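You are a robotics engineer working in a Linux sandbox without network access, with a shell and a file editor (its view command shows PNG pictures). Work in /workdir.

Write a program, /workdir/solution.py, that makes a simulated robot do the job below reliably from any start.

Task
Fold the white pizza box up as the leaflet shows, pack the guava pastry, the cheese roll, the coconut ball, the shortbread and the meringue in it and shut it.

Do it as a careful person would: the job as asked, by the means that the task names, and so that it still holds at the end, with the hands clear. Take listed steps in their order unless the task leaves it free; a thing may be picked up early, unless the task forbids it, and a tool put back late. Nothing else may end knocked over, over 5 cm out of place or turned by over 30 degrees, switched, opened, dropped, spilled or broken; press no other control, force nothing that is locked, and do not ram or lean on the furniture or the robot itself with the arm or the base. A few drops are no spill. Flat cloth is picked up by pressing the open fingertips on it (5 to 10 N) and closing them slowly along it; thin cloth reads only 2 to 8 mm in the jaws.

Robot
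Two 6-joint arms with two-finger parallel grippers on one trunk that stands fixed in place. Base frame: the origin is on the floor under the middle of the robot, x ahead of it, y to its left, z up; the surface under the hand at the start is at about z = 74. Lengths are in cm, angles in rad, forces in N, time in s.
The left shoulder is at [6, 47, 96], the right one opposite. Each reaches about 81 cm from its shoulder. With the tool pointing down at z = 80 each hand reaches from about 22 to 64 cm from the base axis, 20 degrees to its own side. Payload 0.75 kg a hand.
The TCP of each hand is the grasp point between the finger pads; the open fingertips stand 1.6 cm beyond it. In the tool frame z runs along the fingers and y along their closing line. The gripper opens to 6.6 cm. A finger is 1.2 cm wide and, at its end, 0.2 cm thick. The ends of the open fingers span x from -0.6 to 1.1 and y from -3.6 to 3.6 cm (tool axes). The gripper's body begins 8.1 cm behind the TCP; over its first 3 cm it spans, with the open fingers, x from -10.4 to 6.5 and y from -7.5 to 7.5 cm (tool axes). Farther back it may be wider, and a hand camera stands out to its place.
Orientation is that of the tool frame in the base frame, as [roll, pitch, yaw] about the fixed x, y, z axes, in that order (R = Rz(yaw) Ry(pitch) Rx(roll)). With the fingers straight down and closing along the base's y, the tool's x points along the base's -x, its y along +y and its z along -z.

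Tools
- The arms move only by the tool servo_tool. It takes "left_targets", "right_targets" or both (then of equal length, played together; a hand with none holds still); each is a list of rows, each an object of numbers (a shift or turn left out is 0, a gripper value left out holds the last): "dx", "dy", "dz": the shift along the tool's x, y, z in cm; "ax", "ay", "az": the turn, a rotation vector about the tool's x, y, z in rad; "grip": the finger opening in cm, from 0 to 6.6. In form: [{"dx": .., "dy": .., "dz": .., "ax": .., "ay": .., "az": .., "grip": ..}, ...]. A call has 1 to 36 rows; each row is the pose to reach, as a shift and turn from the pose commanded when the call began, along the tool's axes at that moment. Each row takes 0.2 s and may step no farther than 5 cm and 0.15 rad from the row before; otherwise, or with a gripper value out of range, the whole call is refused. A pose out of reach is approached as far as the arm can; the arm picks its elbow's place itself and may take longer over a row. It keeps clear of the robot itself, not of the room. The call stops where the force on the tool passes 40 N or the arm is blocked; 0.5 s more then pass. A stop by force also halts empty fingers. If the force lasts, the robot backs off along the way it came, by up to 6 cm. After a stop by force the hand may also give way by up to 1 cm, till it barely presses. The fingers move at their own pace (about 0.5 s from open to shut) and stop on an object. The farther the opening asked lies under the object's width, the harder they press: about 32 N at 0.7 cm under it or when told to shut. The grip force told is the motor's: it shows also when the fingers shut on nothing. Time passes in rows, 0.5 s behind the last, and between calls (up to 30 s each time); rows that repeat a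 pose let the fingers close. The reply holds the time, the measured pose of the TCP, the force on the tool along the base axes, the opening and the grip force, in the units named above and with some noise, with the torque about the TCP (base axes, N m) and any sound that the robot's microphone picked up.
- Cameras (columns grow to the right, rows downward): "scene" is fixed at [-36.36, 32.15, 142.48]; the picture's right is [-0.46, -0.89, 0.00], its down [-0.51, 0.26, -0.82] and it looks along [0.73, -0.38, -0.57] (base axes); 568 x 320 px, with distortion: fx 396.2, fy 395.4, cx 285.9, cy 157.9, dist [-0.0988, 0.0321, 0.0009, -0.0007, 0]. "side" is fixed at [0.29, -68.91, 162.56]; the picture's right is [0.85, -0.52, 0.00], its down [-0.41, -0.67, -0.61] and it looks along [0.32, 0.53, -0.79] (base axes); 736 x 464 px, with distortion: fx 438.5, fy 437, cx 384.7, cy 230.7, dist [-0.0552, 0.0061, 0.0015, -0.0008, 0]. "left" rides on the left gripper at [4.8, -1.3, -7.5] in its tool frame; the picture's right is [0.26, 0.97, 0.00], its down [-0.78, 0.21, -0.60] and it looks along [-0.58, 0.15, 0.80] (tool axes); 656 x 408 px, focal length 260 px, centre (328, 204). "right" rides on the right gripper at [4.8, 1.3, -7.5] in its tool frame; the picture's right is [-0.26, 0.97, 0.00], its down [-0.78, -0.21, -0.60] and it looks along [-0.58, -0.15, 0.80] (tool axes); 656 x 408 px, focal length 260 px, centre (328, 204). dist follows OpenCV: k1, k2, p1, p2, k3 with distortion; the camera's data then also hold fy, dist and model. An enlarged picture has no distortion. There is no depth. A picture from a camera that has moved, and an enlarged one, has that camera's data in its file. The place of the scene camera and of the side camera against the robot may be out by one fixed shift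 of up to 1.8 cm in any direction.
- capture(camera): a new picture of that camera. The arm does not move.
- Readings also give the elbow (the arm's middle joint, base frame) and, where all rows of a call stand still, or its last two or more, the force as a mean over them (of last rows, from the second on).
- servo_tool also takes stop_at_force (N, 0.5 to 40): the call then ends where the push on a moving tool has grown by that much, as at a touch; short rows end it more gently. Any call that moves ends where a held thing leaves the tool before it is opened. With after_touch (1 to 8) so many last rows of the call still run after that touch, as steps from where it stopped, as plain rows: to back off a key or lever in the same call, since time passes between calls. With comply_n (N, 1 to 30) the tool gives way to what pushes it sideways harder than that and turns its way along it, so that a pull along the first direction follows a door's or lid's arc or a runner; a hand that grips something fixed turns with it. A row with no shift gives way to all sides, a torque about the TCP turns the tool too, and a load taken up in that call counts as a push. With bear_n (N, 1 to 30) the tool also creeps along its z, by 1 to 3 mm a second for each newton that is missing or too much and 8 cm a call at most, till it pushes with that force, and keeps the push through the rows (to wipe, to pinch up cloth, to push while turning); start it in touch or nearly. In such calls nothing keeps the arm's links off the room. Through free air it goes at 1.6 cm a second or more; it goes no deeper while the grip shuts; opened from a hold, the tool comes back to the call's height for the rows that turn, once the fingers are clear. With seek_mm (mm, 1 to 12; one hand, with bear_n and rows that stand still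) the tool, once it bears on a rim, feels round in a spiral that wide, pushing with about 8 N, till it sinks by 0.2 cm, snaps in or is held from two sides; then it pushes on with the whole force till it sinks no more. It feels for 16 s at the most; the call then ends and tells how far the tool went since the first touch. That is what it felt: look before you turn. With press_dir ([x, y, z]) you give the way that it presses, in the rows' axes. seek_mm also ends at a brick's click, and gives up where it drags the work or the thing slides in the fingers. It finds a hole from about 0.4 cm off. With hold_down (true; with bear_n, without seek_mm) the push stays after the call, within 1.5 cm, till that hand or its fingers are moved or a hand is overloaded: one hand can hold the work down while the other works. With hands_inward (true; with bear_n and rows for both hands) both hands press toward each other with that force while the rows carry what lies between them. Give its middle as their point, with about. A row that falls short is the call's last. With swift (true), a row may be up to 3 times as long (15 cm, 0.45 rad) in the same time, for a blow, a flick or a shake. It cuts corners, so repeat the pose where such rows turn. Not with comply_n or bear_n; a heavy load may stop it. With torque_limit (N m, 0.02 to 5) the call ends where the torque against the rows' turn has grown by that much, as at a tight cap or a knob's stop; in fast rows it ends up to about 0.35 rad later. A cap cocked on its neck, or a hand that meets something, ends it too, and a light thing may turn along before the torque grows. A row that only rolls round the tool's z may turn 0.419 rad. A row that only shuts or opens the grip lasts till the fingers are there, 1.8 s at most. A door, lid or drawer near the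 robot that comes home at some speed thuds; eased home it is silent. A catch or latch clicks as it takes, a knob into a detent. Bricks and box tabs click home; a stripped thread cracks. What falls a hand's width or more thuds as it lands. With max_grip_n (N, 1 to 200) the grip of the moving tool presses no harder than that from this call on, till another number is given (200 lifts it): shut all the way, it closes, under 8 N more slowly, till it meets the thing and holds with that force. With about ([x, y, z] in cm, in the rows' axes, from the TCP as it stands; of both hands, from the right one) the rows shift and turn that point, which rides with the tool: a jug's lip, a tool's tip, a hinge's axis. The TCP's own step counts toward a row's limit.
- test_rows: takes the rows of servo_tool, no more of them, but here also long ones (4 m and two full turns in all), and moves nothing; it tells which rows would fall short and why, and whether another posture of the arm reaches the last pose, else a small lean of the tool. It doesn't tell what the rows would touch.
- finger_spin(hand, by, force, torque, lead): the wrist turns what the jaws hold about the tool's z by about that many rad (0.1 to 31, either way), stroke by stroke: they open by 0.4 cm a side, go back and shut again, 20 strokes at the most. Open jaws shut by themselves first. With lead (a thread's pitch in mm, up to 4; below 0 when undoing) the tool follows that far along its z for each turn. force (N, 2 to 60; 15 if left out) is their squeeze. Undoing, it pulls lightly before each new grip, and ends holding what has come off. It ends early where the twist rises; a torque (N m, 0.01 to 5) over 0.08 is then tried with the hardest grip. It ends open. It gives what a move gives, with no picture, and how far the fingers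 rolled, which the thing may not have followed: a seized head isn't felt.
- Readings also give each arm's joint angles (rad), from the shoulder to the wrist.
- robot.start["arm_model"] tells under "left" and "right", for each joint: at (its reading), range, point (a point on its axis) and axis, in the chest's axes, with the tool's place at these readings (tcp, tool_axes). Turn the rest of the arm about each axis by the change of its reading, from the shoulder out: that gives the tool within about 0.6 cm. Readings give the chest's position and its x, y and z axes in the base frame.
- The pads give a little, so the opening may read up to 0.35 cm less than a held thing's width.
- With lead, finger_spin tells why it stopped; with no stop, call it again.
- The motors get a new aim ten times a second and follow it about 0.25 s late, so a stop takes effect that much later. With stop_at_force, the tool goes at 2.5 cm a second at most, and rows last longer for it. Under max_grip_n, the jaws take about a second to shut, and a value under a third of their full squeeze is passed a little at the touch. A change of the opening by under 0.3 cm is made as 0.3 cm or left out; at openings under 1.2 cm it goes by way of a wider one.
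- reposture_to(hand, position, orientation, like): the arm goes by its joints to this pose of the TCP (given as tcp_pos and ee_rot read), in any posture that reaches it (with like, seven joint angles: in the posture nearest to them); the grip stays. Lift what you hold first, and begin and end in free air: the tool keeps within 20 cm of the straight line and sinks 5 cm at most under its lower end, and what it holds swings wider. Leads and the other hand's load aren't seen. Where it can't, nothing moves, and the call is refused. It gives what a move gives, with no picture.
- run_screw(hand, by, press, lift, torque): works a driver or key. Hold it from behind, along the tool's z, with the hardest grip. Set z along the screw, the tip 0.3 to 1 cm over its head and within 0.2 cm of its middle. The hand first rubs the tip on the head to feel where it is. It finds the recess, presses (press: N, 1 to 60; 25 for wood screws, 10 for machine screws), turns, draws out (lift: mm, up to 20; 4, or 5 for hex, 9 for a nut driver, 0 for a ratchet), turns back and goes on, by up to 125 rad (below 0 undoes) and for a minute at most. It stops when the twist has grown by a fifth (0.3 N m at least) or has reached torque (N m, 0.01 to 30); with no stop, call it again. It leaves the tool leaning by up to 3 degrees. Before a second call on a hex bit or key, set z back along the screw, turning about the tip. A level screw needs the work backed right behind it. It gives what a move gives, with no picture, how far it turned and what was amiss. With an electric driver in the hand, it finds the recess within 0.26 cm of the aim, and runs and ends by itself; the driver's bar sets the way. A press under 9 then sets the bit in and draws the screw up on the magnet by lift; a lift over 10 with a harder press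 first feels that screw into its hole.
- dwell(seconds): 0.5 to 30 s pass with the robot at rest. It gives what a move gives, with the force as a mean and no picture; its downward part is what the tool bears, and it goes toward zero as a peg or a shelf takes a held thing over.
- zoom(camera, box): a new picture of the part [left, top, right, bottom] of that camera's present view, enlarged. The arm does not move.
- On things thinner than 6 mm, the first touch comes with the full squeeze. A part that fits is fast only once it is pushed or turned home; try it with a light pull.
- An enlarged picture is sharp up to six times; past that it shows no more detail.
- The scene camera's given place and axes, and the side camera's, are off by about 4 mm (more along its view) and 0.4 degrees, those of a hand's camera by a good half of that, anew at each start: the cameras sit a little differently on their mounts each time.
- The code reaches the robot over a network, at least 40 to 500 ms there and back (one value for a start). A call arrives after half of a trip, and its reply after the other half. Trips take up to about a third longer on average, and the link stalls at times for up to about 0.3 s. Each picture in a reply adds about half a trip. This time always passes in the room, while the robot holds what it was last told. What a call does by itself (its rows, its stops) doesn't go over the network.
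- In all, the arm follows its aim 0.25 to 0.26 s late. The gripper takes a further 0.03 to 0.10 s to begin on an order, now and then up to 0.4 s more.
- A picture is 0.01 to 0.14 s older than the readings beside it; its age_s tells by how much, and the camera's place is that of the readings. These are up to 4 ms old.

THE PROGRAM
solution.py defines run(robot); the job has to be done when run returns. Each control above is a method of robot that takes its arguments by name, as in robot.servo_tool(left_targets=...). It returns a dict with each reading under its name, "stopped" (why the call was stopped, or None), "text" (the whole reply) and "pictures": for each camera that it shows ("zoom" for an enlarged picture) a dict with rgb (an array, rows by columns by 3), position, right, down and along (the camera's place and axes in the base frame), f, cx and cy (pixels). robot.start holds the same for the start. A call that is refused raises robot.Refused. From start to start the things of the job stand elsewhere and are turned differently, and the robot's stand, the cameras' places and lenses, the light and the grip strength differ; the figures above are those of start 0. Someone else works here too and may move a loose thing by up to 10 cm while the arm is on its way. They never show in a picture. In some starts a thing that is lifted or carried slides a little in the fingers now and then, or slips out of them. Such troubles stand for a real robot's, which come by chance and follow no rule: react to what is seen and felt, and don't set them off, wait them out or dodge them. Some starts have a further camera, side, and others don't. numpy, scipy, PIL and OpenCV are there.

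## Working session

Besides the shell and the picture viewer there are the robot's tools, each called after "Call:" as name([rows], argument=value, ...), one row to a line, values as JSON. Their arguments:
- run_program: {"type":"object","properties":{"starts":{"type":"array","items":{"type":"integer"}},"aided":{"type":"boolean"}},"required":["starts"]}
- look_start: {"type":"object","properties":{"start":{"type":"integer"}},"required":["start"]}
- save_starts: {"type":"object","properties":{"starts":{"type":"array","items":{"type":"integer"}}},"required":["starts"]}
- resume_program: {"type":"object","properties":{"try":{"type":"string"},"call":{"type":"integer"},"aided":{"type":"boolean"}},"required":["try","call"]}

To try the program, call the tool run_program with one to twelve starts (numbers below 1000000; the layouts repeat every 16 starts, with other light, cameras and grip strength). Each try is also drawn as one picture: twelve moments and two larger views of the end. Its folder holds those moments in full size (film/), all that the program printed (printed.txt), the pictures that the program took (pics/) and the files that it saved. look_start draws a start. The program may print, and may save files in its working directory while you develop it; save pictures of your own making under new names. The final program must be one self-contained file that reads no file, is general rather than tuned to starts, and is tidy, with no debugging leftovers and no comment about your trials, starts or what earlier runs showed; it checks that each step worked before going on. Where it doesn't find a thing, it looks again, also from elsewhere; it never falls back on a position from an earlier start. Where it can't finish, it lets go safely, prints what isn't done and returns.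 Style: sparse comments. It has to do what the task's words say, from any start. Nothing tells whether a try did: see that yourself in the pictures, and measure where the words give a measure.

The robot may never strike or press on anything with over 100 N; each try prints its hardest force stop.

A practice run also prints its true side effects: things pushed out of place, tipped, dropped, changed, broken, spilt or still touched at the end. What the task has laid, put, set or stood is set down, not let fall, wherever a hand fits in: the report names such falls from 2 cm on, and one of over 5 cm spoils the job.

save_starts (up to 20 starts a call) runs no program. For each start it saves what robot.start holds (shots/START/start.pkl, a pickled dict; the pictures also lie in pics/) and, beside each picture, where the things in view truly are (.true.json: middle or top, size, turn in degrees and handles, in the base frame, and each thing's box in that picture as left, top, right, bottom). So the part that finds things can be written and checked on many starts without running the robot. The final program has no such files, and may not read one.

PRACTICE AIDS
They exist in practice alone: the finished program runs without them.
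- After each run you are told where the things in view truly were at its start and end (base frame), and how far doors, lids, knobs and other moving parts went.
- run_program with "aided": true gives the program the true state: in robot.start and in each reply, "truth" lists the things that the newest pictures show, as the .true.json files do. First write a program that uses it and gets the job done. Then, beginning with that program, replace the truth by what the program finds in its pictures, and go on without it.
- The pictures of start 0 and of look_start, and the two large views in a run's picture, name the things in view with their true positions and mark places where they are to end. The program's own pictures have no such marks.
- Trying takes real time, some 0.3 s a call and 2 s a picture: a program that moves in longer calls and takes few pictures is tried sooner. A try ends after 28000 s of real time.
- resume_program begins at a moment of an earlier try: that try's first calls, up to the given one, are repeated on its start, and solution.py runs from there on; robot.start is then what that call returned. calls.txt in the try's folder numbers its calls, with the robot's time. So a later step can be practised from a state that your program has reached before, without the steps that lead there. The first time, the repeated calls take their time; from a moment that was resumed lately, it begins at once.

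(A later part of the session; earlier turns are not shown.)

```bash
cd /workdir; cat dev/rig.py dev/scene.py
```

```text
from arm import *
import time

FOLDS = [n for n in PANELS if n != 'base']
CAL = {'right': slice(0, 15), 'left': slice(15, 30)}
CAM = {'scene': slice(30, 36), 'side': slice(36, 42)}
BOX, FOLD = slice(42, 45), slice(45, 45 + len(FOLDS))


def sample(img, uv):
    uv = uv.astype(np.float32)
    return cv2.remap(img, uv[..., 0], uv[..., 1], cv2.INTER_LINEAR, borderMode=cv2.BORDER_REPLICATE)


def finger_edges(opening):
    rows = []
    a, b = np.array([0.8, opening / 2 + 0.015, 1.6]), np.array([-0.21, opening / 2 + 0.015, 1.6])
    for s in (1, -1):
        for p, d, u in ((a, b - a, np.linspace(0.25, 0.75, 6)),
                        (b, [-1.747, 0.471, -5], np.linspace(0.08, 0.85, 14)),
                        (a + [0, 0.15, 0], [0.989, 2.234, -5], np.linspace(0.08, 0.6, 12))):
            rows.append(np.c_[p + np.outer(u, d), np.tile(d, (len(u), 1))] * [1, s, 1, 1, s, 1])
    return np.vstack(rows)


def finger_mask(view, mount, opening):
    mask = np.zeros((view.h, view.w), np.uint8)
    for s in (1, -1):
        pts = [(x, s * (opening / 2 + y), z) for z, xs, ys in
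               ((1.6, (-0.21, 0.8), (0, 0.2)), (-3.0, (-1.85, 1.75), (0.4, 2.3)),
                (-5.0, (-2.7, 2.5), (0.6, 3.1)), (-7.5, (-2.7, 2.0), (0.6, 3.1)))
               for x in xs for y in ys]
        uv = np.clip(view.project(mount, pts), -3000, 3000)
        cv2.fillConvexPoly(mask, cv2.convexHull(uv.astype(np.int32)), 1)
    return cv2.dilate(mask, np.ones((7, 7), np.uint8))


class Edges:
    """Edge strengths of a picture along given normals."""

    def __init__(self, view, mask=None):
        rgb = cv2.GaussianBlur(view.rgb.astype(np.float32), (0, 0), 0.7)
        white = rgb.min(2)
        top = np.percentile(white, 98)
        self.view = view
        self.white = (white / top).astype(np.float32)
        self.hidden = (np.zeros_like(white) if mask is None else mask).astype(np.float32)
        dark = (rgb.max(2) < 0.3 * top).astype(np.uint8)
        dark = cv2.morphologyEx(dark, cv2.MORPH_OPEN, np.ones((7, 7), np.uint8))
        self.hidden = np.maximum(self.hidden, cv2.dilate(dark, np.ones((3, 3), np.uint8)))

    def profile(self, uv, n, kind, reach):
        s = np.arange(-reach - 2, reach + 2.01, 0.5)
        pts = uv[:, None] + s[None, :, None] * n[:, None]
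        w = sample(self.white, pts)
        inner, outer = w[:, 2:-6], w[:, 6:-2]
        g = (inner - outer) / np.maximum(np.maximum(inner, outer), 0.4)
        g = np.where(kind[:, None] == 0, g, abs(g) * 2)
        seen = (sample(self.hidden, pts[:, 4:-4]) < 0.1) & self.view.inside(pts[:, 4:-4])
        return s[4:-4], np.where(seen & (w[:, :-8] > 0.3), np.minimum(g, 0.35) + 0.05 * g, 0), seen

    def match(self, uv, n, kind, reach):
        s, g, seen = self.profile(uv, n, kind, reach)
        k = np.clip((g * np.exp(-0.5 * (s / reach) ** 2)).argmax(1), 1, len(s) - 2)
        r = np.arange(len(k))
        wide = sample(self.white, uv[:, None] + (s[k][:, None] + np.arange(-2.5, 2.6, 0.5))[..., None] * n[:, None])
        slope = wide[:, :-1] - wide[:, 1:]
        slope = np.maximum(slope * np.sign(slope[:, 3:7].sum(1))[:, None], 0) ** 2 + 1e-9
        off = s[k] + slope @ np.arange(-2.25, 2.3, 0.5) / slope.sum(1)
        return off, g[r, k] > 0.08, seen[:, len(s) // 2]


class Rig:
    def __init__(self, robot):
        self.robot = robot
        self.arms = {s: Arm(s, robot.start) for s in CAL}
        self.x = np.zeros(FOLD.stop)
        arm = [0.02, 0.01, 0.01, 0.06, 0.06, 0.06] + [0.2] * 3 + [0.004] * 3
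        self.P = np.diag(np.square(arm + [0.01, 0.01, 0.3] + arm + [1.0, 1.0, 0.3]
                                   + ([1.5] * 3 + [0.008] * 3) * 2 + [1.5, 1.5, 0.05] + [0.1] * len(FOLDS)))
        self.reply = robot.start

    def box(self, x=None):
        bx, by, turn = (self.x if x is None else x)[BOX]
        return frame(rv([0, 0, turn]), [bx, by, TABLE])

    @property
    def folds(self):
        return dict(zip(FOLDS, self.x[FOLD]))

    def expect(self, name, angle, spread):
        i = FOLD.start + FOLDS.index(name)
        self.x[i] = angle
        self.P[i, :] = self.P[:, i] = 0
        self.P[i, i] = spread ** 2

    def loosen(self, shift, turn):
        self.P[BOX, BOX] += np.diag([shift, shift, turn]) ** 2

    def store(self, x, P):
        self.x, self.P = x, (P + P.T) / 2
        for s, arm in self.arms.items():
            arm.cal = x[CAL[s]]

    def eye(self, camera, view, x):
        if camera in CAL:
            return inv(self.box(x)) @ self.arms[camera].camera(x[CAL[camera]])
        return inv(self.box(x)) @ nudge(view.pose, x[CAM[camera]])

    def picture(self, camera):
        return View(self.robot.capture(camera=camera)['pictures'][camera])

    def hidden(self, camera, view):
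        if camera not in CAL:
            return np.zeros((view.h, view.w), np.uint8)
        arm = self.arms[camera]
        return finger_mask(view, nudge(MOUNT[camera], arm.cal[6:12]), arm.opening)

    def fit_mount(self, side, view):
        arm, part = self.arms[side], slice(CAL[side].start + 6, CAL[side].start + 12)
        E = finger_edges(arm.opening)
        value = cv2.GaussianBlur(view.rgb.astype(np.float32).max(2), (0, 0), 0.6)
        d, prior = self.x[part].copy(), np.linalg.inv(self.P[part, part])
        for reach in (16, 8, 4, 3):
            def pixels(d, pts=E[:, :3]):
                return view.project(nudge(MOUNT[side], d), pts)
            uv = pixels(d)
            t = pixels(d, E[:, :3] + 0.01 * E[:, 3:]) - uv
            n = np.c_[t[:, 1], -t[:, 0]] / np.linalg.norm(t, axis=1)[:, None]
            core = np.repeat(pixels(d, [[0, s * (arm.opening / 2 + 0.5), -1] for s in (1, -1)]), len(E) // 2, 0)
            n *= np.sign(((uv - core) * n).sum(1))[:, None]
            s = np.arange(-reach - 1, reach + 1.01, 0.25)
            p = sample(value, uv[:, None] + s[None, :, None] * n[:, None])
            g = np.where(p[:, :-8] < 110, p[:, 8:] - p[:, :-8], 0)
            ok = (g.max(1) > 30) & view.inside(uv)
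            target = uv + s[4:-4][g.argmax(1)][:, None] * n
            for _ in range(3):
                e = ((pixels(d) - target) * n).sum(1)
                J = np.stack([((pixels(d + h) - pixels(d)) * n).sum(1) / 1e-4 for h in 1e-4 * np.eye(6)], 1)
                scale = max(0.6, reach / 5)
                w = ok / (scale ** 2 + e ** 2) * 0.3
                H = J.T @ (J * w[:, None]) + prior
                d = d - np.linalg.solve(H, J.T @ (w * e) + prior @ (d - self.x[part]))
        if (ok & (abs(e) < 1)).sum() < 30:
            return False
        self.x[part] = d
        self.P[part, part] = np.linalg.inv(H) + np.diag([0.03] * 3 + [0.0] * 3) ** 2
        self.store(self.x, self.P)
        return True

    def fit(self, camera, view, guess, reaches):
        """Fit the box to one picture; gives the new state, its covariance and the match."""
        edges = Edges(view, self.hidden(camera, view))
        pose0, folds0 = self.eye(camera, view, self.x), guess[FOLD]
        m = 6 + len(FOLDS)
        G = np.zeros((m, len(self.x)))
        G[6:, FOLD] = np.eye(len(FOLDS))
        for i in np.r_[CAL.get(camera) or CAM[camera], BOX]:
            x = self.x.copy()
            x[i] += 1e-5
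            G[:6, i] = gap(pose0, self.eye(camera, view, x)) / 1e-5
        S = G @ self.P @ G.T + np.diag([0.04] * 3 + [0.0015] * 3 + [0.3] * len(FOLDS)) ** 2
        prior = np.linalg.inv(S)
        y = np.r_[gap(pose0, self.eye(camera, view, guess)), 0 * folds0]
        free = list(range(6)) + [i for i in range(6, m) if S[i, i] > 0.5]

        def unpack(y):
            return nudge(pose0, y[:6]), dict(zip(FOLDS, folds0 + y[6:]))

        for reach in reaches:
            index, local, uv, n, kind = visible_edges(view, *unpack(y))
            if len(index) < 10:
                return None
            off, found, seen = edges.match(uv, n, kind, reach)
            target = uv + off[:, None] * n

            def misfit(y):
                pose, folds = unpack(y)
                return ((view.project(pose, place_samples(panel_frames(folds), index, local)) - target) * n).sum(1)

            e = misfit(y)
            J = np.zeros((len(e), m))
            for i in free:
                J[:, i] = (misfit(y + 1e-4 * np.eye(m)[i]) - e) / 1e-4
            scale, step = max(0.7, reach / 4), np.zeros(m)
            for _ in range(5):
                w = found * np.where(kind == 0, 0.3, 0.15) / (1 + ((e + J @ step) / scale) ** 2) ** 2 / scale ** 2
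                H = J.T @ (J * w[:, None]) + prior
                step = -np.linalg.solve(H, J.T @ (w * e) + prior @ y)
            y, e = y + step, e + J @ step
        gain = self.P @ G.T @ prior
        good = found & (abs(e) < 1.5)
        outline = seen & (kind == 0)
        missed, there = (np.bincount(index[k], minlength=len(PANELS)) for k in (outline & ~good, outline))
        return dict(missing=[list(PANELS)[i] for i in np.argsort(-missed) if i and missed[i] > max(5, 0.45 * there[i])],
                    x=np.r_[self.x[:FOLD.start], folds0] + gain @ y, P=self.P - gain @ (S - np.linalg.inv(H)) @ gain.T,
                    score=good.sum() - 1.5 * (seen & ~good).sum() - y @ prior @ y / 2,
                    count=int(good.sum()), share=(good & outline).sum() / max(1, outline.sum()),
                    surprise=float(y @ prior @ y), pose=unpack(y)[0], folds=unpack(y)[1])

    def plan(self, arm, path, speed=2.5, spin=0.11):
        """Rows of joint angles, opening and push through (pose, opening[, push]) points."""
        rows, q, last, grip, push = [], arm.aim, arm.pose(arm.aim), arm.grip, arm.push
        for T, opening, *more in path:
            d = gap(last, T)
            load = more[0] if more else np.zeros(6)
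            opening = grip if opening is None else opening
            n = max(1, int(np.ceil(max(np.linalg.norm(d[:3]) / speed, np.linalg.norm(d[3:]) / spin,
                                       np.linalg.norm((load - push)[:3]) / 7) - 0.01)))
            u0 = 0.0
            for end in np.arange(1, n + 1) / n:
                while u0 < end:
                    u = end
                    ahead, miss = arm.solve(nudge(last, d * u), q)
                    parts = np.ceil(abs(ahead - q).max() / (1.6 * spin))
                    if parts > 1:
                        u = u0 + (end - u0) / parts
                        ahead, miss = arm.solve(nudge(last, d * u), q)
                    if miss > 0.1 or not arm.allows(ahead) or len(rows) > 400:
                        raise OutOfReach(f'{arm.side} hand: {T[:3, 3].round(1)}')
                    q, u0 = ahead, u
                    rows.append((q, grip + (opening - grip) * u, push + (load - push) * u))
            last, grip, push = T, opening, load
        return rows

    def send(self, plans, **options):
        """Play joint rows, leading each joint by its friction band and by the push wanted."""
        total = max(len(p) for p in plans.values())
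        for first in range(0, total, 34):
            targets, last = {}, {}
            for side, rows in plans.items():
                arm, out, before = self.arms[side], [], np.eye(4)
                for k in range(first, min(first + 34, total)):
                    q, grip, push = rows[min(k, len(rows) - 1)]
                    lead = arm.lead(q, push)
                    arm.way = np.clip(arm.way + (q + lead - arm.aim - arm.led) / np.radians(0.15), -1, 1)
                    T = arm.chain(q + lead + arm.bias + arm.band * arm.way)[0]
                    arm.aim, arm.grip, arm.push, arm.led = q, grip, push, lead
                    d = gap(np.eye(4), inv(arm.sent) @ T)
                    step = gap(before, frame(rv(d[3:]), d[:3]))
                    step /= max(1.0, np.linalg.norm(step[:3]) / 4.9, np.linalg.norm(step[3:]) / 0.147)
                    before = nudge(before, step)
                    d, T = gap(np.eye(4), before), arm.sent @ before
                    out.append(dict(zip(('dx', 'dy', 'dz', 'ax', 'ay', 'az', 'grip'),
                                        map(float, [*d, np.clip(grip, 0, 6.6)]))))
                targets[side + '_targets'], last[side] = out + out[-1:], T
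            self.reply = self.robot.servo_tool(**targets, **options)
            for side, arm in self.arms.items():
                arm.read(self.reply)
                arm.sent = last.get(side, arm.sent)
            if self.reply['stopped'] or 'out of reach' in self.reply['text']:
                for side in plans:
                    self.arms[side].settle()
                return False
        return True

    def move(self, side, path, speed=2.5, spin=0.11, **options):
        return self.send({side: self.plan(self.arms[side], path, speed, spin)}, **options)

    def route(self, side, poses, opening=None):
        """Straight lines through free air, the wrist turning within its range."""
        arm = self.arms[side]
        path, q = [], arm.aim
        for T in poses:
            goal = arm.posture(T)
            if goal is None:
                raise OutOfReach(f'{side} hand: {T[:3, 3].round(1)}')
            p0 = arm.pose(q)[:3, 3]
            n = int(abs(goal - q)[3:].max() / 0.5) + 1
            for u in np.arange(1, n + 1) / n:
                path.append((frame(arm.pose(q + u * (goal - q))[:3, :3], p0 + u * (T[:3, 3] - p0)), opening))
            q = goal
        return path

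    def travel(self, side, poses, opening=None, speed=3.8):
        ok = self.move(side, self.route(side, poses, opening), speed, 0.125)
        if ok:
            self.learn(side)
        return ok

    def learn(self, side):
        """In free air, what is left between aim and reading is the servo's own error."""
        arm = self.arms[side]
        for j in range(6):
            h = np.array([1.0, arm.way[j]])
            P = arm.doubt[j] + np.diag(np.radians([0.08, 0.02]) ** 2)
            gain = P @ h / (h @ P @ h + np.radians(0.12) ** 2)
            arm.bias[j], arm.band[j] = [arm.bias[j], arm.band[j]] + gain * (arm.aim[j] - arm.q[j])
            arm.doubt[j] = P - np.outer(gain, h @ P)
        arm.band = np.clip(arm.band, 0.001, 0.02)

    def error(self, side):
        arm = self.arms[side]
        return gap(arm.pose(arm.aim), arm.pose())


class OutOfReach(Exception):
    pass
from rig import *

CELL = 0.5
GRID = np.stack(np.meshgrid(np.arange(5, 90, CELL), np.arange(-100, 60, CELL), indexing='ij'), -1)


def balanced(view):
    """The picture scaled so that the white card reads 1 in each colour."""
    rgb = cv2.GaussianBlur(view.rgb.astype(np.float32), (0, 0), 1.0)
    low = rgb.min(2)
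    bright = (low > np.percentile(low, 90)) & (low < 250)
    return rgb / np.maximum(np.median(rgb[bright], 0) if bright.sum() > 500 else np.full(3, 255.0), 60)


def surfaces(view):
    """Masks of white card and of the bare teal table."""
    r, g, b = np.moveaxis(balanced(view), 2, 0)
    low, high = np.minimum(np.minimum(r, g), b), np.maximum(np.maximum(r, g), b)
    return (low > 0.55) & (low > 0.82 * high), (g > 0.17) & (r < 0.8 * g) & (b < 1.16 * g) & (b > 0.75 * g)


def on_table(view, pose, masks, z=TABLE):
    """Picture masks laid out on the table's grid."""
    P = np.dstack([GRID, np.full(GRID.shape[:2], z)])
    uv = view.project(pose, P)
    seen = view.inside(uv) & ((P - pose[:3, 3]) @ pose[:3, 2] > 3)
    return [seen & (sample(m.astype(np.float32), uv) > 0.5) for m in masks]


def locate(rig, camera, view, turns):
    """Best place and turn for the box's outline in one picture, and how well it matches."""
    pose, box = rig.box() @ rig.eye(camera, view, rig.x), rig.box()
    white, _ = surfaces(view)
    free = ~rig.hidden(camera, view).astype(bool)
    white, free = on_table(view, pose, [white & free, free])
    vote = np.pad(np.where(white, 1.0, -1.0) * free, 100).astype(np.float32)
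    F, eye, best = panel_frames(rig.folds), pose[:3, 3], (-np.inf,)
    for turn in turns:
        shape = np.zeros((201, 201), np.uint8)
        for name, (_, _, _, poly) in PANELS.items():
            P = apply(box @ frame(rv(UP * turn)) @ F[name], np.c_[poly, np.zeros(len(poly))])
            P = eye + (P - eye) * ((eye[2] - TABLE) / np.maximum(eye[2] - P[:, 2:], 3))
            cv2.fillPoly(shape, [np.round((P - box[:3, 3])[:, 1::-1] / CELL + 100).astype(np.int32)], 1)
        outer, inner = (cv2.morphologyEx(shape, op, np.ones((7, 7), np.uint8)) for op in (cv2.MORPH_DILATE, cv2.MORPH_ERODE))
        weight = (0.3 * shape + 2.0 * shape - inner - outer).astype(np.float32)
        score = cv2.matchTemplate(vote, weight, cv2.TM_CCORR) * (GRID[..., 0] < 60)
        i = np.unravel_index(score.argmax(), score.shape)
        best = max(best, (score[i] * CELL ** 2, *GRID[i], rig.x[BOX][2] + turn))
    return np.array(best[1:]), best[0]
```

```bash
cd /workdir; cat dev/hands.py dev/tracing.py
```

```text
from scene import *

WIDE = 6.6
PLATFORM = (18.6, 92.5)
BODY = np.array([(x, y, z) for x, y in ((-4.0, 7.5), (-4.0, -7.5), (3.0, 7.5), (3.0, -7.5), (6.0, 2.5), (6.0, -2.5))
                 for z in (-9.7, -12.7)] + [(x, y, -20.0) for x in (-3.5, 3.5) for y in (-3.5, 3.5)]
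                + [(-10.7, y, z) for y in (-2.4, 2.4) for z in (-11.5, -16.0)])


class Unfinished(Exception):
    pass


def upright(yaw=0.0, lean=0.0, toward=90.0):
    """Hand pointing down, turned by yaw; its top leans toward a compass direction (degrees)."""
    way = np.array([np.cos(np.radians(toward)), np.sin(np.radians(toward)), 0])
    return rv(np.cross(UP, way) * np.radians(lean)) @ rv(UP * np.radians(yaw)) @ DOWN


def raised(T, by):
    return frame(p=by * UP) @ T


def box_at(place):
    return frame(rv(UP * place[2]), [*place[:2], TABLE])


def off_platform(T):
    P = apply(T, BODY)
    return bool(((P[:, 0] > PLATFORM[0]) | (P[:, 2] > PLATFORM[1])).all())


class Hands(Rig):
    """Moving about over the table and keeping track of the box."""

    def __init__(self, robot):
        super().__init__(robot)
        self.shots = []
        self.mounted = set()

    def note(self, tag, side='right'):
        pass

    def reaches(self, side, T):
        return off_platform(T) and self.arms[side].posture(T) is not None

    def hop(self, side, T, opening=None, height=8.0):
        """Go to a pose by way of a height that clears the box's walls."""
        arm = self.arms[side]
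        now = arm.pose(arm.aim)
        far = np.linalg.norm(gap(now, T) * [1, 1, 0, 4, 4, 4]) > 1.5
        before = [raised(now, TABLE + height - now[2, 3])] * bool(far and now[2, 3] < TABLE + height - 1.2)
        after = [raised(T, TABLE + height - T[2, 3])] * bool(far and T[2, 3] < TABLE + height - 1.2)
        before, after = ([P for P in (raised(V, -by) for V in via for by in (0, 1.5, 3, 6, 12)) if arm.posture(P) is not None][:1]
                         for via in (before, after))
        for _ in range(3):
            if self.travel(side, before + after + [T], opening):
                return
            self.move(side, [(raised(arm.pose(arm.aim), 4), None)])
            before = []
        raise Unfinished(f'the {side} hand is blocked')

    def shot(self, side):
        view = self.picture(side)
        if side not in self.mounted and self.arms[side].opening > 6 and self.fit_mount(side, view):
            self.mounted.add(side)
        return view

    def best_fit(self, side, view, guesses, reaches=(24, 16, 10, 6, 4, 3)):
        """Fit from each of several guesses of the state and keep the one that matches best."""
        def best_of(guesses, reaches):
            return max(filter(None, (self.fit(side, view, x, reaches) for x in guesses)), key=lambda f: f['score'], default=None)

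        best = best_of(guesses, reaches)
        missing = best['missing'][:2] if best and best['count'] > 30 and best['share'] > 0.4 else []
        for name in dict.fromkeys(n for m in missing for n in (m, PANELS[m][0]) if n != 'base'):
            if not best['missing']:
                break
            i, P = FOLD.start + FOLDS.index(name), self.P.copy()
            self.P[i, i] += 36
            rival = best_of([np.r_[best['x'][:i], a, best['x'][i + 1:]] for a in range(-5, 105, 12)], (12, 7, 4, 3))
            if rival and rival['count'] > best['count'] + 5 and rival['score'] > best['score'] + 12:
                best = rival
            else:
                self.P = P
        self.seen = (view, best)
        if best and best['count'] > 30 and best['share'] > 0.72 and best['surprise'] < 30:
            self.store(best['x'], best['P'])
            return True
        return False

    def variants(self, part, values):
        out = [self.x.copy() for _ in values]
        for x, value in zip(out, values):
            x[part] = value
        return out

    def search(self, side, view, turn=45, moved=True):
        """Find the box anywhere in a picture."""
        x, P = self.x.copy(), self.P.copy()
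        place, _ = locate(self, side, view, np.radians(np.arange(-turn, turn + 1, 3)))
        steps = [(0, 0, 0), (2, 0, 0.08), (-2, 0, -0.08), (0, 3, -0.08), (0, -3, 0.08), (2, -3, -0.12), (-2, 3, 0.12)]
        if moved:
            self.x[BOX] = place
            self.P[BOX, :] = self.P[:, BOX] = 0
            self.loosen(3, 0.1)
        if self.best_fit(side, view, self.variants(BOX, place + steps), (40, 24, 16, 10, 6, 4, 3)) \
                and self.seen[1]['count'] > 80:
            return True
        self.store(x, P)
        return False

    def overview(self, side='right'):
        """Look for the box from high up, from several places if need be."""
        for x, y, yaw in ((30, -28, 0), (36, -18, 0), (32, -42, 0), (38, -30, 90), (26, -15, 0)):
            self.hop('right', frame(upright(yaw), (x, y, TABLE + 29)), WIDE, 29)
            if self.search('right', self.shot('right')):
                return
        raise Unfinished('the box is not to be seen')

    def see(self, side='right', guesses=({},), drift=1.0):
        """Update the box's place from the hand's camera; guesses are rival sets of changed folds."""
        view = self.shot(side)
        self.loosen(drift, 0.03 * drift)
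        self.P[FOLD, FOLD] += np.diag([2.0 * (abs(a) > 2) for a in self.x[FOLD]])
        for name in guesses[0]:
            self.expect(name, guesses[0][name], 6)
        states = self.variants(FOLD, [list({**self.folds, **guess}.values()) for guess in guesses])
        if self.best_fit(side, view, states):
            return True
        shifts = [apply(self.box(), step)[:2] for step in ((2, 0, 0), (-2, 0, 0), (0, 2, 0), (0, -2, 0))]
        if self.best_fit(side, view, [np.r_[x[:BOX.start], shift, x[BOX.stop - 1:]] for x in states for shift in shifts]):
            return True
        if self.search(side, view, 21):
            return True
        self.overview()
        return False

    def stand_over(self, side, pose_of, opening=WIDE, height=8.0):
        """Go to a pose given in terms of the box, until a look confirms its place."""
        for attempt in range(5):
            T = pose_of()
            self.hop(side, T, opening, height)
            close = self.see(side)
            if np.linalg.norm(gap(T, pose_of())[:3]) < 1.5 and (close or attempt):
                return None if close else self.hop(side, pose_of(), opening, height)
        raise Unfinished('the box does not stay in its place')

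    def survey(self):
        """Find the box, learn the right arm's errors on it and map the free part of the table."""
        self.x[BOX] = 38, -25, 0
        self.overview()
        middle = np.array([np.clip(self.x[BOX][0], 36, 41), np.clip(self.x[BOX][1], -32, -22), TABLE])
        for offset, yaw, lean, toward in (((0, -8, 22), 0, 15, 180), ((2, -14, 17), 90, 0, 0), ((-6, 2, 11), 90, 25, -20),
                                          ((4, 14, 16), -90, 15, 150), ((-2, 6, 10), 0, 0, 0)):
            self.hop('right', frame(upright(yaw, lean, toward), middle + offset), WIDE)
            if self.see(drift=0.02):
                self.shots.append((self.seen[0], self.arms['right'].q.copy()))
            self.note('survey')
        self.map_table()

    def map_table(self):
        arm = self.arms['right']
        mount = nudge(MOUNT['right'], arm.cal[6:12])
        free = np.zeros(GRID.shape[:2], np.uint8)
        for view, q in self.shots:
            free |= on_table(view, arm.tool(q) @ mount, [surfaces(view)[1] & ~finger_mask(view, mount, WIDE).astype(bool)])[0]
        self.shots = []
        rows = free[:, (GRID[0, :, 1] > -70) & (GRID[0, :, 1] < 0)].sum(1) > 12
        self.table_edge = GRID[rows.argmax(), 0, 0]
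        free[GRID[..., 0] < self.table_edge + 2] = 1
        for poly in self.outline(self.x[BOX]):
            cv2.fillPoly(free, [np.round((poly - GRID[0, 0])[:, ::-1] / CELL).astype(np.int32)], 1)
        free = cv2.morphologyEx(free, cv2.MORPH_CLOSE, np.ones((3, 3), np.uint8))
        count, label, stats, _ = cv2.connectedComponentsWithStats(1 - free)
        blocked = (stats[:, cv2.CC_STAT_AREA] * CELL ** 2 > 120)[label] & (label > 0)
        self.room = cv2.distanceTransform((~blocked).astype(np.uint8), cv2.DIST_L2, 5) * CELL

    def outline(self, place):
        F, B = panel_frames(self.folds), box_at(place)
        return [apply(B @ F[n], np.c_[v[3], np.zeros(len(v[3]))])[:, :2] for n, v in PANELS.items()]

    def clearance(self, places):
        """Free table round the parts of the box that lie low, at each of these places."""
        P = place_samples(panel_frames(self.folds), S_PANEL, S_POINT)
        P = P[P[:, 2] < 1.5][::3]
        c, s = np.cos(places[:, 2:]), np.sin(places[:, 2:])
        i = (places[:, :1] + c * P[:, 0] - s * P[:, 1] - GRID[0, 0, 0]) / CELL
        j = (places[:, 1:2] + s * P[:, 0] + c * P[:, 1] - GRID[0, 0, 1]) / CELL
        return self.room[np.clip(i.round().astype(int), 0, len(GRID) - 1),
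                         np.clip(j.round().astype(int), 0, GRID.shape[1] - 1)].min(1)

    def let_go(self, side='right', opening=WIDE, by=6.5):
        arm = self.arms[side]
        T = arm.pose(arm.aim)
        self.move(side, [(T, opening), (raised(T, 0.5), opening), (raised(T, by), opening)])
        self.learn(side)

    def make_room(self, want, needs, margin=2.5):
        """Unless the hands reach all that they need to, bring the box to the nearest free place where they do."""
        def fits(place):
            return all(self.reaches(side, T) for side, T in needs(box_at(place)))

        for _ in range(4):
            if fits(self.x[BOX]):
                return True
            turns = np.radians([-8, -4, 0, 4, 8]) if max(self.folds['side+'], self.folds['side-']) > 55 else self.x[BOX][2:]
            steps = np.stack(np.meshgrid(np.arange(-7, 7.1, 0.5), np.arange(-12, 12.1, 1.5), turns), -1).reshape(-1, 3)
            places = steps + [*want, 0]
            room = self.clearance(places)
            cost = np.linalg.norm(steps * [1, 0.4, 12], axis=1) + 2.5 * np.maximum(0, margin - room)
            order = [i for i in cost.argsort() if room[i] > 0.4 and places[i, 0] > self.table_edge + 7][:400]
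            place = next((p for p in places[order] if fits(p) and fits(p - [0.5, 0, 0]) and fits(p + [0.5, -0.7, 0])), None)
            if place is None:
                return False
            self.shift_box(place)
        return fits(self.x[BOX])

    def shift_box(self, place):
        """Carry the box by a raised side, or drag it under the fingertips while it is flat."""
        holds = [frame(upright(90), (s * 11.5, y, 2.3)) for s, n in ((1, 'side+'), (-1, 'side-')) for y in (-3, 4)
                 if self.folds[n] > 55]
        hold = next((H for H in holds if self.reaches('right', self.box() @ H) and self.reaches('right', box_at(place) @ H)), None)
        if hold is None:
            place = np.r_[place[:2], self.x[BOX][2]]
            H = frame(upright(0), (3, 0, THICK))
            self.stand_over('right', lambda: raised(self.box() @ H, 7))
            A, B = self.box() @ H, box_at(place) @ H
            way = (B - A)[:3, 3] / (np.linalg.norm((B - A)[:3, 3]) + 1e-6)
            down = np.r_[-12 * UP, 0, 0, 0]
            pull = down + np.r_[5 * way, 0, 0, 0]
            self.move('right', [(raised(A, 0.5), WIDE), (A, WIDE, down), (A, WIDE, pull), (B, WIDE, pull), (B, WIDE, down)], 1.5)
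            self.let_go()
        else:
            self.stand_over('right', lambda: raised(self.box() @ hold, 5.5))
            A, B = self.box() @ hold, box_at(place) @ hold
            self.move('right', [(A, 3.5), (A, 2), (A, 1), (A, 0), (A, 0), (raised(A, 0.15), 0)], 2, max_grip_n=200)
            self.move('right', [(raised(B, 0.15), 0)], 1.5, 0.06)
            self.move('right', [(B, 1), (B, 2.5), (B, 4), (raised(B, 5.5), WIDE)])
            self.learn('right')
        self.x[BOX] = place
        self.note('shifted')
        self.see(drift=1.3)
from dbg import *
import dbg
def traced(cls):
    class T(cls):
        def note(s,tag,side='right'): dbg._state(s,tag,side); s.keep()
        def keep(s):
            if isinstance(s.robot,Counted):
                d={k:v for k,v in s.__dict__.items() if k not in('robot','seen','reply','shots')}
                pickle.dump((s.robot.n,d),open(f'ck_{s.robot.n}.pkl','wb'))
        def best_fit(s,side,view,guesses,*a):
            x0=s.x.copy(); P0=s.P.copy(); ok=super().best_fit(side,view,guesses,*a); f=s.seen[1]; tr=s.reply.get('truth',[]); b=tbox(tr); tf=tfolds(tr)
            if f:
                fo=dict(zip(FOLDS,f['x'][FOLD])); e=f['x'][BOX]-b[0] if b else np.zeros(3)
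                log(f'   {"ok" if ok else "NO"} {side[0]} #{s.robot.n} n{f["count"]} s{f["share"]:.2f} u{f["surprise"]:.0f} at({f["x"][BOX][0]:.1f} {f["x"][BOX][1]:.1f} {np.degrees(f["x"][BOX][2]):.1f}) off({e[0]:.1f} {e[1]:.1f} {np.degrees(e[2]):.1f})',' '.join(f'{k}={v:.0f}'+(f'!{tf[k]:.0f}' if k in tf and abs(tf[k]-v)>3 else '') for k,v in fo.items() if abs(v-x0[FOLD][FOLDS.index(k)])>1.5 or P0[FOLD,FOLD][FOLDS.index(k)].max()>9 or abs(tf.get(k,v)-v)>3))
            else: log('   NO fit')
            pickle.dump(dict(side=side,rgb=cv2.imencode('.jpg',view.rgb,[cv2.IMWRITE_JPEG_QUALITY,97])[1],K=view.K,x=x0,P=P0,q=s.arms[side].q,w=s.arms[side].opening,truth=tr,guesses=guesses),open(f'look_{s.robot.n}.pkl','wb'))
            return ok
    return T
def guard(f):
    import traceback; t=time.time(); log('begin',time.strftime('%T'))
    try: f()
    except Exception: log(traceback.format_exc()[-900:])
    log('end',time.strftime('%T'),round(time.time()-t),'cpu',round(time.process_time()))
```

```bash
cd /workdir; cat dev/fold.py dev/roll.py
```

```text
from hands import *

# name: (middle of the stroke on the crease, way out, panels that rise together)
FLAPS = {'side+': ((11.15, 0), (1, 0), ['side+']), 'side-': ((-11.15, 0), (-1, 0), ['side-']),
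         'wing+': ((10.65, -25), (1, 0), ['wing+']), 'wing-': ((-10.65, -25), (-1, 0), ['wing-']),
         'flap': ((0, -32.78), (0, -1), ['flap']), 'top': ((0, 14.45), (0, 1), ['top', 'inner']),
         'front': ((0, 9.65), (0, 1), ['front', 'top', 'inner'])}
LENGTH = {'side': 4.8, 'wing': 4.05, 'flap': 4.12, 'front': 4.8, 'top': 0.69, 'inner': 4.58}
BENCH = (41.0, -29.0)
FLARE = 0.094
ELASTIC, SET = 16.5, 0.6


def turn2(degrees):
    c, s = np.cos(np.radians(degrees)), np.sin(np.radians(degrees))
    return np.array([[c, -s], [s, c]])


def outer_face(chain):
    """Points along the lower face of hinged panels, given as (name, fold) from the first crease on."""
    root, angle, out = np.zeros(2), 0.0, []
    for name, fold in chain:
        angle, length = angle + max(fold, 0), LENGTH[name.strip('+-')]
        out.append(root + np.c_[np.linspace(0, length, 50), np.full(50, -THICK / 2)] @ turn2(angle).T)
        root = root + turn2(angle)[:, 0] * length
    return np.vstack(out)


def span(chain, depth=0.0, tilt=0.0):
    """Opening at which the outer finger meets a flap while the inner tip stands behind its crease."""
    a, b = ((outer_face(chain) + [depth + 0.2, -THICK / 2]) @ turn2(tilt)).T
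    return (a - FLARE * b)[b >= min(-0.3, b.max() - 0.01)].max() - 0.2


class Stance:
    """Hand poses astride a crease, with the inner fingertip on the panel behind it."""

    def __init__(self, box, point, way, yaw=None, lean=0.0):
        self.box, self.point, self.way = box, np.array([*point, THICK]), np.array([*way, 0.0])
        self.yaw = (0 if way[1] else np.pi / 2) if yaw is None else yaw
        self.lean = lean

    def __call__(self, depth, tilt, opening, lift=0.0, down=0.0, inward=0.0, share=0.0, grip=None):
        lean = np.radians(self.lean) * np.clip((tilt - 5) / 20, 0, 1)
        R = rv(np.cross(self.way, UP) * np.radians(tilt))
        half = R @ self.way * (opening / 2 + 0.2)
        foot = self.point - (depth + 0.2) * self.way + (lift + 0.4 * abs(lean)) * UP
        T = frame(R @ rv(self.way * lean) @ rv(UP * self.yaw) @ DOWN, foot + half)
        force = self.box[:3, :3] @ (-down * UP - inward * self.way)
        return (self.box @ T, opening if grip is None else grip,
                np.r_[force, np.cross(self.box[:3, :3] @ half * (share - 1), force)])

    def depth(self, arm):
        """How far behind the crease the inner fingertip stands."""
        tips = apply(inv(self.box) @ arm.pose(), [[0, s * (arm.opening / 2 + 0.2), 0] for s in (1, -1)])
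        return ((self.point - tips) @ self.way).max() - 0.2


class Folder(Hands):
    def chain(self, name, more=0.0):
        return [(n, self.folds[n] + more * (n == name)) for n in FLAPS[name][2]]

    def angle(self, name):
        return max(0.0, self.folds[name] + self.folds['inner'] * (name == 'top'))

    def stance(self, name, box=None):
        """A stance whose sideways lean keeps the wrist from straightening as the hand tilts."""
        best, arm = (-1, None), self.arms['right']
        for lean in (0, 15, -15):
            S = Stance(self.box() if box is None else box, *FLAPS[name][:2], lean=lean)
            postures = [arm.posture(S(2, tilt, 4)[0]) for tilt in (20, 27, 34, 41, 50)]
            bend = min(0 if q is None else min(q[4], 0.42) for q in postures)
            if bend > best[0] + 0.02:
                best = bend, S
            if bend > 0.4:
                break
        return best[1]

    def step_off(self, S, path, depth):
        """Open and straighten the hand while it still holds the card down, then lift it."""
        if self.move('right', path + [S(depth, 0, WIDE, lift=0.5), S(depth, 0, WIDE, lift=7 + 3 * (self.folds['top'] > 70))], 2.5, 0.11):
            self.learn('right')
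        else:
            self.let_go()

    def pry(self, name, most=48):
        """Pinch a low flap's edge against the card behind its crease, and tilt the hand to raise it.

        Gives the least and the most that it may have been bent to."""
        S, arm, rest = self.stance(name), self.arms['right'], self.angle(name)
        reach = span(self.chain(name))
        d, flat = WIDE - 0.45 - reach, rest < 7 and name != 'front'
        tilt, share = (-2.2, 0.5) if flat else (-1, 0)
        stages = (((12, (0, 2, 4, 6, 8.5, 11, 14)), (7, (17, 20, 23, 26, 30))) if flat else ((6.5, (2, 5, 8, 12, 16, 20, 24)),)) + ((5, (33, 36, 40, 44, 48)),)
        ok = self.move('right', [S(d, tilt, WIDE, lift=k) for k in (10 if name == 'front' else 6, 1.2, 0.15)]
                       + [S(d, tilt, WIDE, down=20, inward=3 * (not flat), share=share)], 1.5)
        self.note('press')
        w = reach + d
        if flat:
            ok = ok and self.move('right', [S(d, tilt, w - 0.5, down=20, inward=3, share=share)] * 3, max_grip_n=200)
            d, w = S.depth(arm), arm.opening
        ok = ok and self.move('right', [S(d, tilt, w, down=22, inward=4, share=share, grip=w - 1.5)] * 3, max_grip_n=stages[0][0])
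        self.note('close')
        held = tried = 0
        for force, tilts in stages:
            tilts = [t for t in tilts if t <= most]
            if not ok or not tilts or arm.opening < arm.grip + 0.3:
                break
            held, w, d = tried, arm.opening, S.depth(arm)
            ok = self.move('right', [S(d, t, w - (t - tilt) * (t + tilt + 2 * rest) / 3000, down=22, inward=4, grip=max(0, w - 2.6))
                                     for t in tilts], 1.0, 0.09, max_grip_n=force)
            tilt = tried = tilts[-1]
            self.note('tilt')
        else:
            held = tried if ok and arm.opening > arm.grip + 0.3 else held
        self.step_off(S, [S(d, tilt * 0.6, min(WIDE, arm.opening + 1), down=14), S(d, 0, WIDE, down=14)], d)
        return rest + held, rest + 1.7 * tried

    def sweep(self, name, top):
        """Close the outer finger on a raised flap, whose edge slides up it as the flap bends over."""
        S, rest = self.stance(name), self.angle(name)
        d = min(4.2 if top > 140 else 3.6, WIDE - 0.5 - span(self.chain(name)))

        def at(angle, slack=0.0, **push):
            tilt = np.clip(angle - (68 if name == 'top' else 80), 0, 48)
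            return S(d, tilt, np.clip(span(self.chain(name, angle - rest), d, tilt) + slack, 0, WIDE), **push)

        angles = np.linspace(rest, top, int((top - rest) / 7) + 2)
        self.move('right', [S(d, 0, WIDE, lift=k) for k in (6, 1.2, 0.1)] + [S(d, 0, WIDE, down=19, inward=3)]
                  + [at(a, down=21, inward=4) for a in angles] + [at(top, down=23, inward=4)] * 8 * (top > 140), 2, 0.11, max_grip_n=13)
        self.note(f'sweep {d:.1f} {top:.0f}')
        self.step_off(S, [at(a, 0.2, down=15) for a in np.linspace(min(top, 145), 85, 5)[1:]] + [S(d, 0, WIDE, down=12)], d)
        return top - 30, top + 10

    def flatten(self, name):
        """Lay a raised flap right over onto the card behind its crease."""
        S = self.stance(name)
        d = min(4.7, WIDE - 0.4 - span(self.chain(name)))
        arc = [(20, 6.3), (35, 5.5), (45, 4.0), (45, 3.0), (45, 1.9)]
        ok = self.move('right', [S(d, 0, WIDE, lift=7), S(d, 0, WIDE, lift=1.2), S(d, 0, WIDE, lift=0.1), S(d, 0, WIDE, down=19, inward=3)]
                       + [S(d, *p, down=20, inward=3) for p in arc], 2, 0.11, max_grip_n=15)
        self.note(f'flatten {d:.1f}')
        self.step_off(S, [S(d, *p, down=15) for p in arc[-2::-1]] + [S(d, 0, WIDE, down=12)], d)
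        return 125, 165

    def lookout(self, name):
        """Where the hand stands to look at a flap."""
        depth, lift = (6.5, 10) if name == 'front' else (4.5, 8) if name == 'top' else (2.5, 8)
        return Stance(self.box(), *FLAPS[name][:2])(depth, 0, WIDE, lift=lift)[0]

    def judge(self, name, low, high):
        """See where a flap has come to rest."""
        angles = np.linspace(low, high + 2, int((high - low) / 9) + 2)
        guesses = [{name: a} for a in angles]
        if name == 'front':
            guesses = [{'front': a, 'top': t, **{e: max(self.folds[e], 56 + a / 3) for e in ('fear+', 'fear-')}}
                       for a in angles for t in (self.folds['top'], self.folds['top'] - 9)]
        if name.startswith('side') and high > 76:
            for ear in ('fear', 'bear'):
                self.expect(ear + name[-1], -5, 4)
        self.hop('right', self.lookout(name), WIDE, 10 if name == 'front' else 7)
        self.see('right', guesses, 1.3)

    def crease(self, name, enough, top=133):
        """Bend a flap again and again until it stays up at the angle wanted."""
        def needs(box):
            S, d = self.stance(name, box), WIDE - span(self.chain(name))
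            first = S(min(3.6, d - 0.5), -2, WIDE)
            return [('right', first[0]), ('right', raised(first[0], 7)), ('right', S(2, 34, 4)[0]), ('right', S(2, 50, 2)[0])]

        deep = 0
        for _ in range(10):
            if self.angle(name) >= enough - 5 * deep:
                return
            if not self.make_room(BENCH, needs):
                raise Unfinished(f'there is no room to fold the {name}')
            if np.linalg.norm(gap(self.lookout(name), self.arms['right'].pose()) * [1, 1, 0.5, 9, 9, 9]) > 3.5:
                self.stand_over('right', lambda: self.lookout(name), height=10 if self.folds['top'] > 30 else 8)
                continue
            before = self.angle(name)
            if name == 'front':
                peaks = self.pry(name, 48 if before < 15 else 42)
            elif before < 30:
                peaks = self.pry(name)
            elif before < 58:
                peaks = self.sweep(name, 133)
            else:
                peaks, deep = self.flatten(name) if name != 'side' + name[-1] else self.sweep(name, top), deep + 1
            self.note('up')
            self.judge(name, *np.maximum(before, SET * (np.array(peaks) - ELASTIC)))
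        raise Unfinished(f'the {name} does not stay up')

    def tuck_ear(self, name):
        """With one fingertip planted inside the corner, swing the other round it, taking the ear along."""
        sx, sy = (1 if name[-1] == '+' else -1), (1 if name[0] == 'f' else -1)

        def at(box, swing, opening, **more):
            way = (sx * np.sin(np.radians(swing)), sy * np.cos(np.radians(swing)))
            return Stance(box, (sx * 9.8, sy * 5.7), way, -np.radians(swing) * sx * sy)(0, 5, opening, **more)

        arc = ((40, 6.6), (20, 6.0), (0, 5.2), (-20, 4.2), (-32, 3.2), (-38, 2.3))
        for _ in range(4):
            if self.folds[name] > 55:
                return
            if not self.make_room(BENCH, lambda box: [('right', at(box, *p)[0]) for p in arc[::5]]):
                raise Unfinished(f'there is no room to fold the {name}')
            self.stand_over('right', lambda: at(self.box(), *arc[0], lift=7)[0])
            B, before = self.box(), self.folds[name]
            ok = self.move('right', [at(B, *arc[0], lift=1), at(B, *arc[0], lift=0.1)] + [at(B, *p, down=18) for p in arc[:1] + arc], 2, 0.11, max_grip_n=200)
            self.note('ear')
            if ok and self.move('right', [at(B, *arc[-2], down=16), at(B, -10, 5.5, down=14), at(B, -10, 5.5, lift=0.7), at(B, -10, WIDE, lift=7)], 2.5, 0.125):
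                self.learn('right')
            else:
                self.let_go()
            side = 'side' + name[-1]
            self.expect(side, min(self.folds[side], 69), 5)
            self.see('right', [{name: a} for a in (64, 52, 40, before)])
        raise Unfinished(f'the {name} does not stay in')
from fold import *

GRASP, PRESS = 4.0, -5.5
ROLLING = (35.0, -21.0)
PARK = {'right': frame(upright(0), (30, -48, 102)), 'left': frame(upright(-60), (33, 18, 98))}


class Roller(Folder):
    def park(self, side):
        self.hop(side, PARK[side], WIDE, 20)

    def learn_left(self):
        """Look at the box from several sides with the left hand, to learn that arm's errors."""
        self.park('right')
        self.park('left')
        good = 0
        for p, yaw, lean, toward in (((-2, 18, 21), -90, 5, 110), ((-4, 13, 16), -20, 15, 120), ((-4, 8, 14), 60, 32, 120),
                                     ((-5, 13, 12), -90, 25, 115), ((-5, 12, 12), -150, 25, 115), ((-5, 9, 12), -90, 35, 120)):
            T = self.box() @ frame(upright(yaw, lean, toward), p)
            if self.reaches('left', T):
                self.hop('left', T, WIDE, 14)
                view = self.shot('left')
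                good += self.best_fit('left', view, [self.x]) if good else self.search('left', view, 12, False)
                self.note('learn', 'left')
        self.park('left')
        if good < 2:
            raise Unfinished('the left hand does not see the box')

    def poke(self, box, fold, clear=0.0, force=0.0):
        """The left hand's shut tips on the inner wall, with the front wall upright and the rest folded this far."""
        share = self.folds['top'] / max(1.0, self.folds['top'] + self.folds['inner'])
        top = min(fold * share, 95) if share > 0.5 else max(self.folds['top'], fold - 130)
        F = panel_frames({'front': 88, 'top': top, 'inner': fold - top})['inner']
        normal = -F[:3, 2]
        R = upright(-90, np.interp(fold, [60, 135], [42, 28]), np.interp(fold, [60, 135], [115, 128]))
        off = THICK / 2 + abs(normal @ R[:, :2]) @ [0.5, 0.2] + clear
        T = frame(R, apply(F, [PRESS, 18.9, 0]) + off * normal)
        return box @ T, 0.0, np.r_[box[:3, :3] @ (-force * normal), 0, 0, 0]

    def roll_in(self, up=85.0):
        B, rest = self.box(), self.folds['front']
        S, left = Stance(B, (GRASP, 9.65), (0, 1)), self.arms['left']
        d = min(2.6, WIDE - 0.45 - span(self.chain('front')))
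        curl = [(n, self.folds[n]) for n in ('top', 'inner')]

        def hold(depth, tilt, front=up, **more):
            return S(depth, tilt, min(WIDE, span([('front', front)] + curl, depth, tilt) - 0.1), **more)

        self.hop('right', S(d, 0, WIDE, lift=10)[0], WIDE, 10)
        self.move('right', [S(d, 0, WIDE, lift=1.2), S(d, 0, WIDE, lift=0.1), S(d, 0, WIDE, down=19, inward=3)]
                  + [hold(d, np.interp(a, [rest, rest + 15, up], [0, 8, 9]), a, down=20, inward=4)
                     for a in np.linspace(rest, up, 9)], 2, max_grip_n=15)
        self.note('raised')
        self.move('right', [hold(d, t, down=20, inward=4) for t in (10, 20, 30, 40, 47)], 2, 0.09)
        self.note('tilted')
        self.hop('left', self.poke(B, 45, 6)[0], 0, 16)
        self.note('near', 'left')
        self.move('left', [self.poke(B, 45, 1)] + [self.poke(B, f, force=2) for f in (55, 65, 75, 85)], 0.8)
        self.note('poke 85', 'left')
        for attempt in range(4):
            for low in ((98, 102, 106, 110, 112) if attempt == 0 else (108, 111, 114, 114)):
                self.move('left', [self.poke(B, low, force=4)] * 2 + [self.poke(B, 88 + 0.65 * (low - 98))] * 2, 0.8)
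                self.note(f'dither {low}', 'left')
            self.move('left', [self.poke(B, f, force=4) for f in (105, 112, 120, 120)], 0.6)
            self.note('poke 120', 'left')
            if self.error('left')[2] < 0.6:
                break
        self.finish(B, S, d, hold)

    def finish(self, B, S, d, hold):
        left = self.arms['left']
        self.move('right', [hold(d, 47, lift=0.4)] + [hold(*p, 83, lift=0.5) for p in ((3.7, 42), (4.7, 32), (5.6, 18), (6.0, 6), (6.1, 0))]
                  + [hold(6.1, 0, down=15)], 1.5, 0.09)
        self.note('regrasp')
        self.move('left', [self.poke(B, f, force=6) for f in (130, 140)], 0.6)
        self.note('poke 140', 'left')
        self.move('right', [hold(k, 0, 89, lift=0.7) for k in (6.1, 5.3, 4.5, 3.8, 3.3)], 0.6, max_grip_n=200)
        self.note('closing')
        T = left.pose(left.aim)
        self.move('left', [(T @ frame(p=[0, 0, -by]), 0) for by in (1, 9)])
        self.note('left off', 'left')
        for k, t in ((2.4, 0), (1.8, 2), (1.4, 3), (1.1, 4), (0.9, 5)):
            self.move('right', [hold(k, t, 90, lift=0.6)], 0.4)
            self.note(f'close {k}')
        self.move('right', [hold(0.9, 5, 90, lift=0.6, grip=0)] * 4, 0.4)
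        self.note('squeezed')
        self.move('right', [S(1.2, 0, 1.8, lift=0.8), S(2, 0, 3.5, lift=1), S(3.5, 0, 6.6, lift=1), S(3.5, 0, 6.6, lift=10)], 2)
        self.note('free')
        self.park('left')

    def ready_to_roll(self):
        def needs(box):
            S = Stance(box, (GRASP, 9.65), (0, 1))
            return ([('right', S(*p, lift=h)[0]) for *p, h in ((2.6, 0, WIDE, 10), (2.6, 0, WIDE, 0), (2.6, 47, 5, 0), (0.9, 5, 1, 0))]
                    + [('left', self.poke(box, *p)[0]) for p in ((45, 6), (85, -1), (112, -1), (140, -1), (140, 3))])

        if not self.make_room(ROLLING, needs):
            raise Unfinished('there is no room to roll the front wall in')
        self.learn_left()
        self.stand_over('right', lambda: self.lookout('front'), height=11)
```

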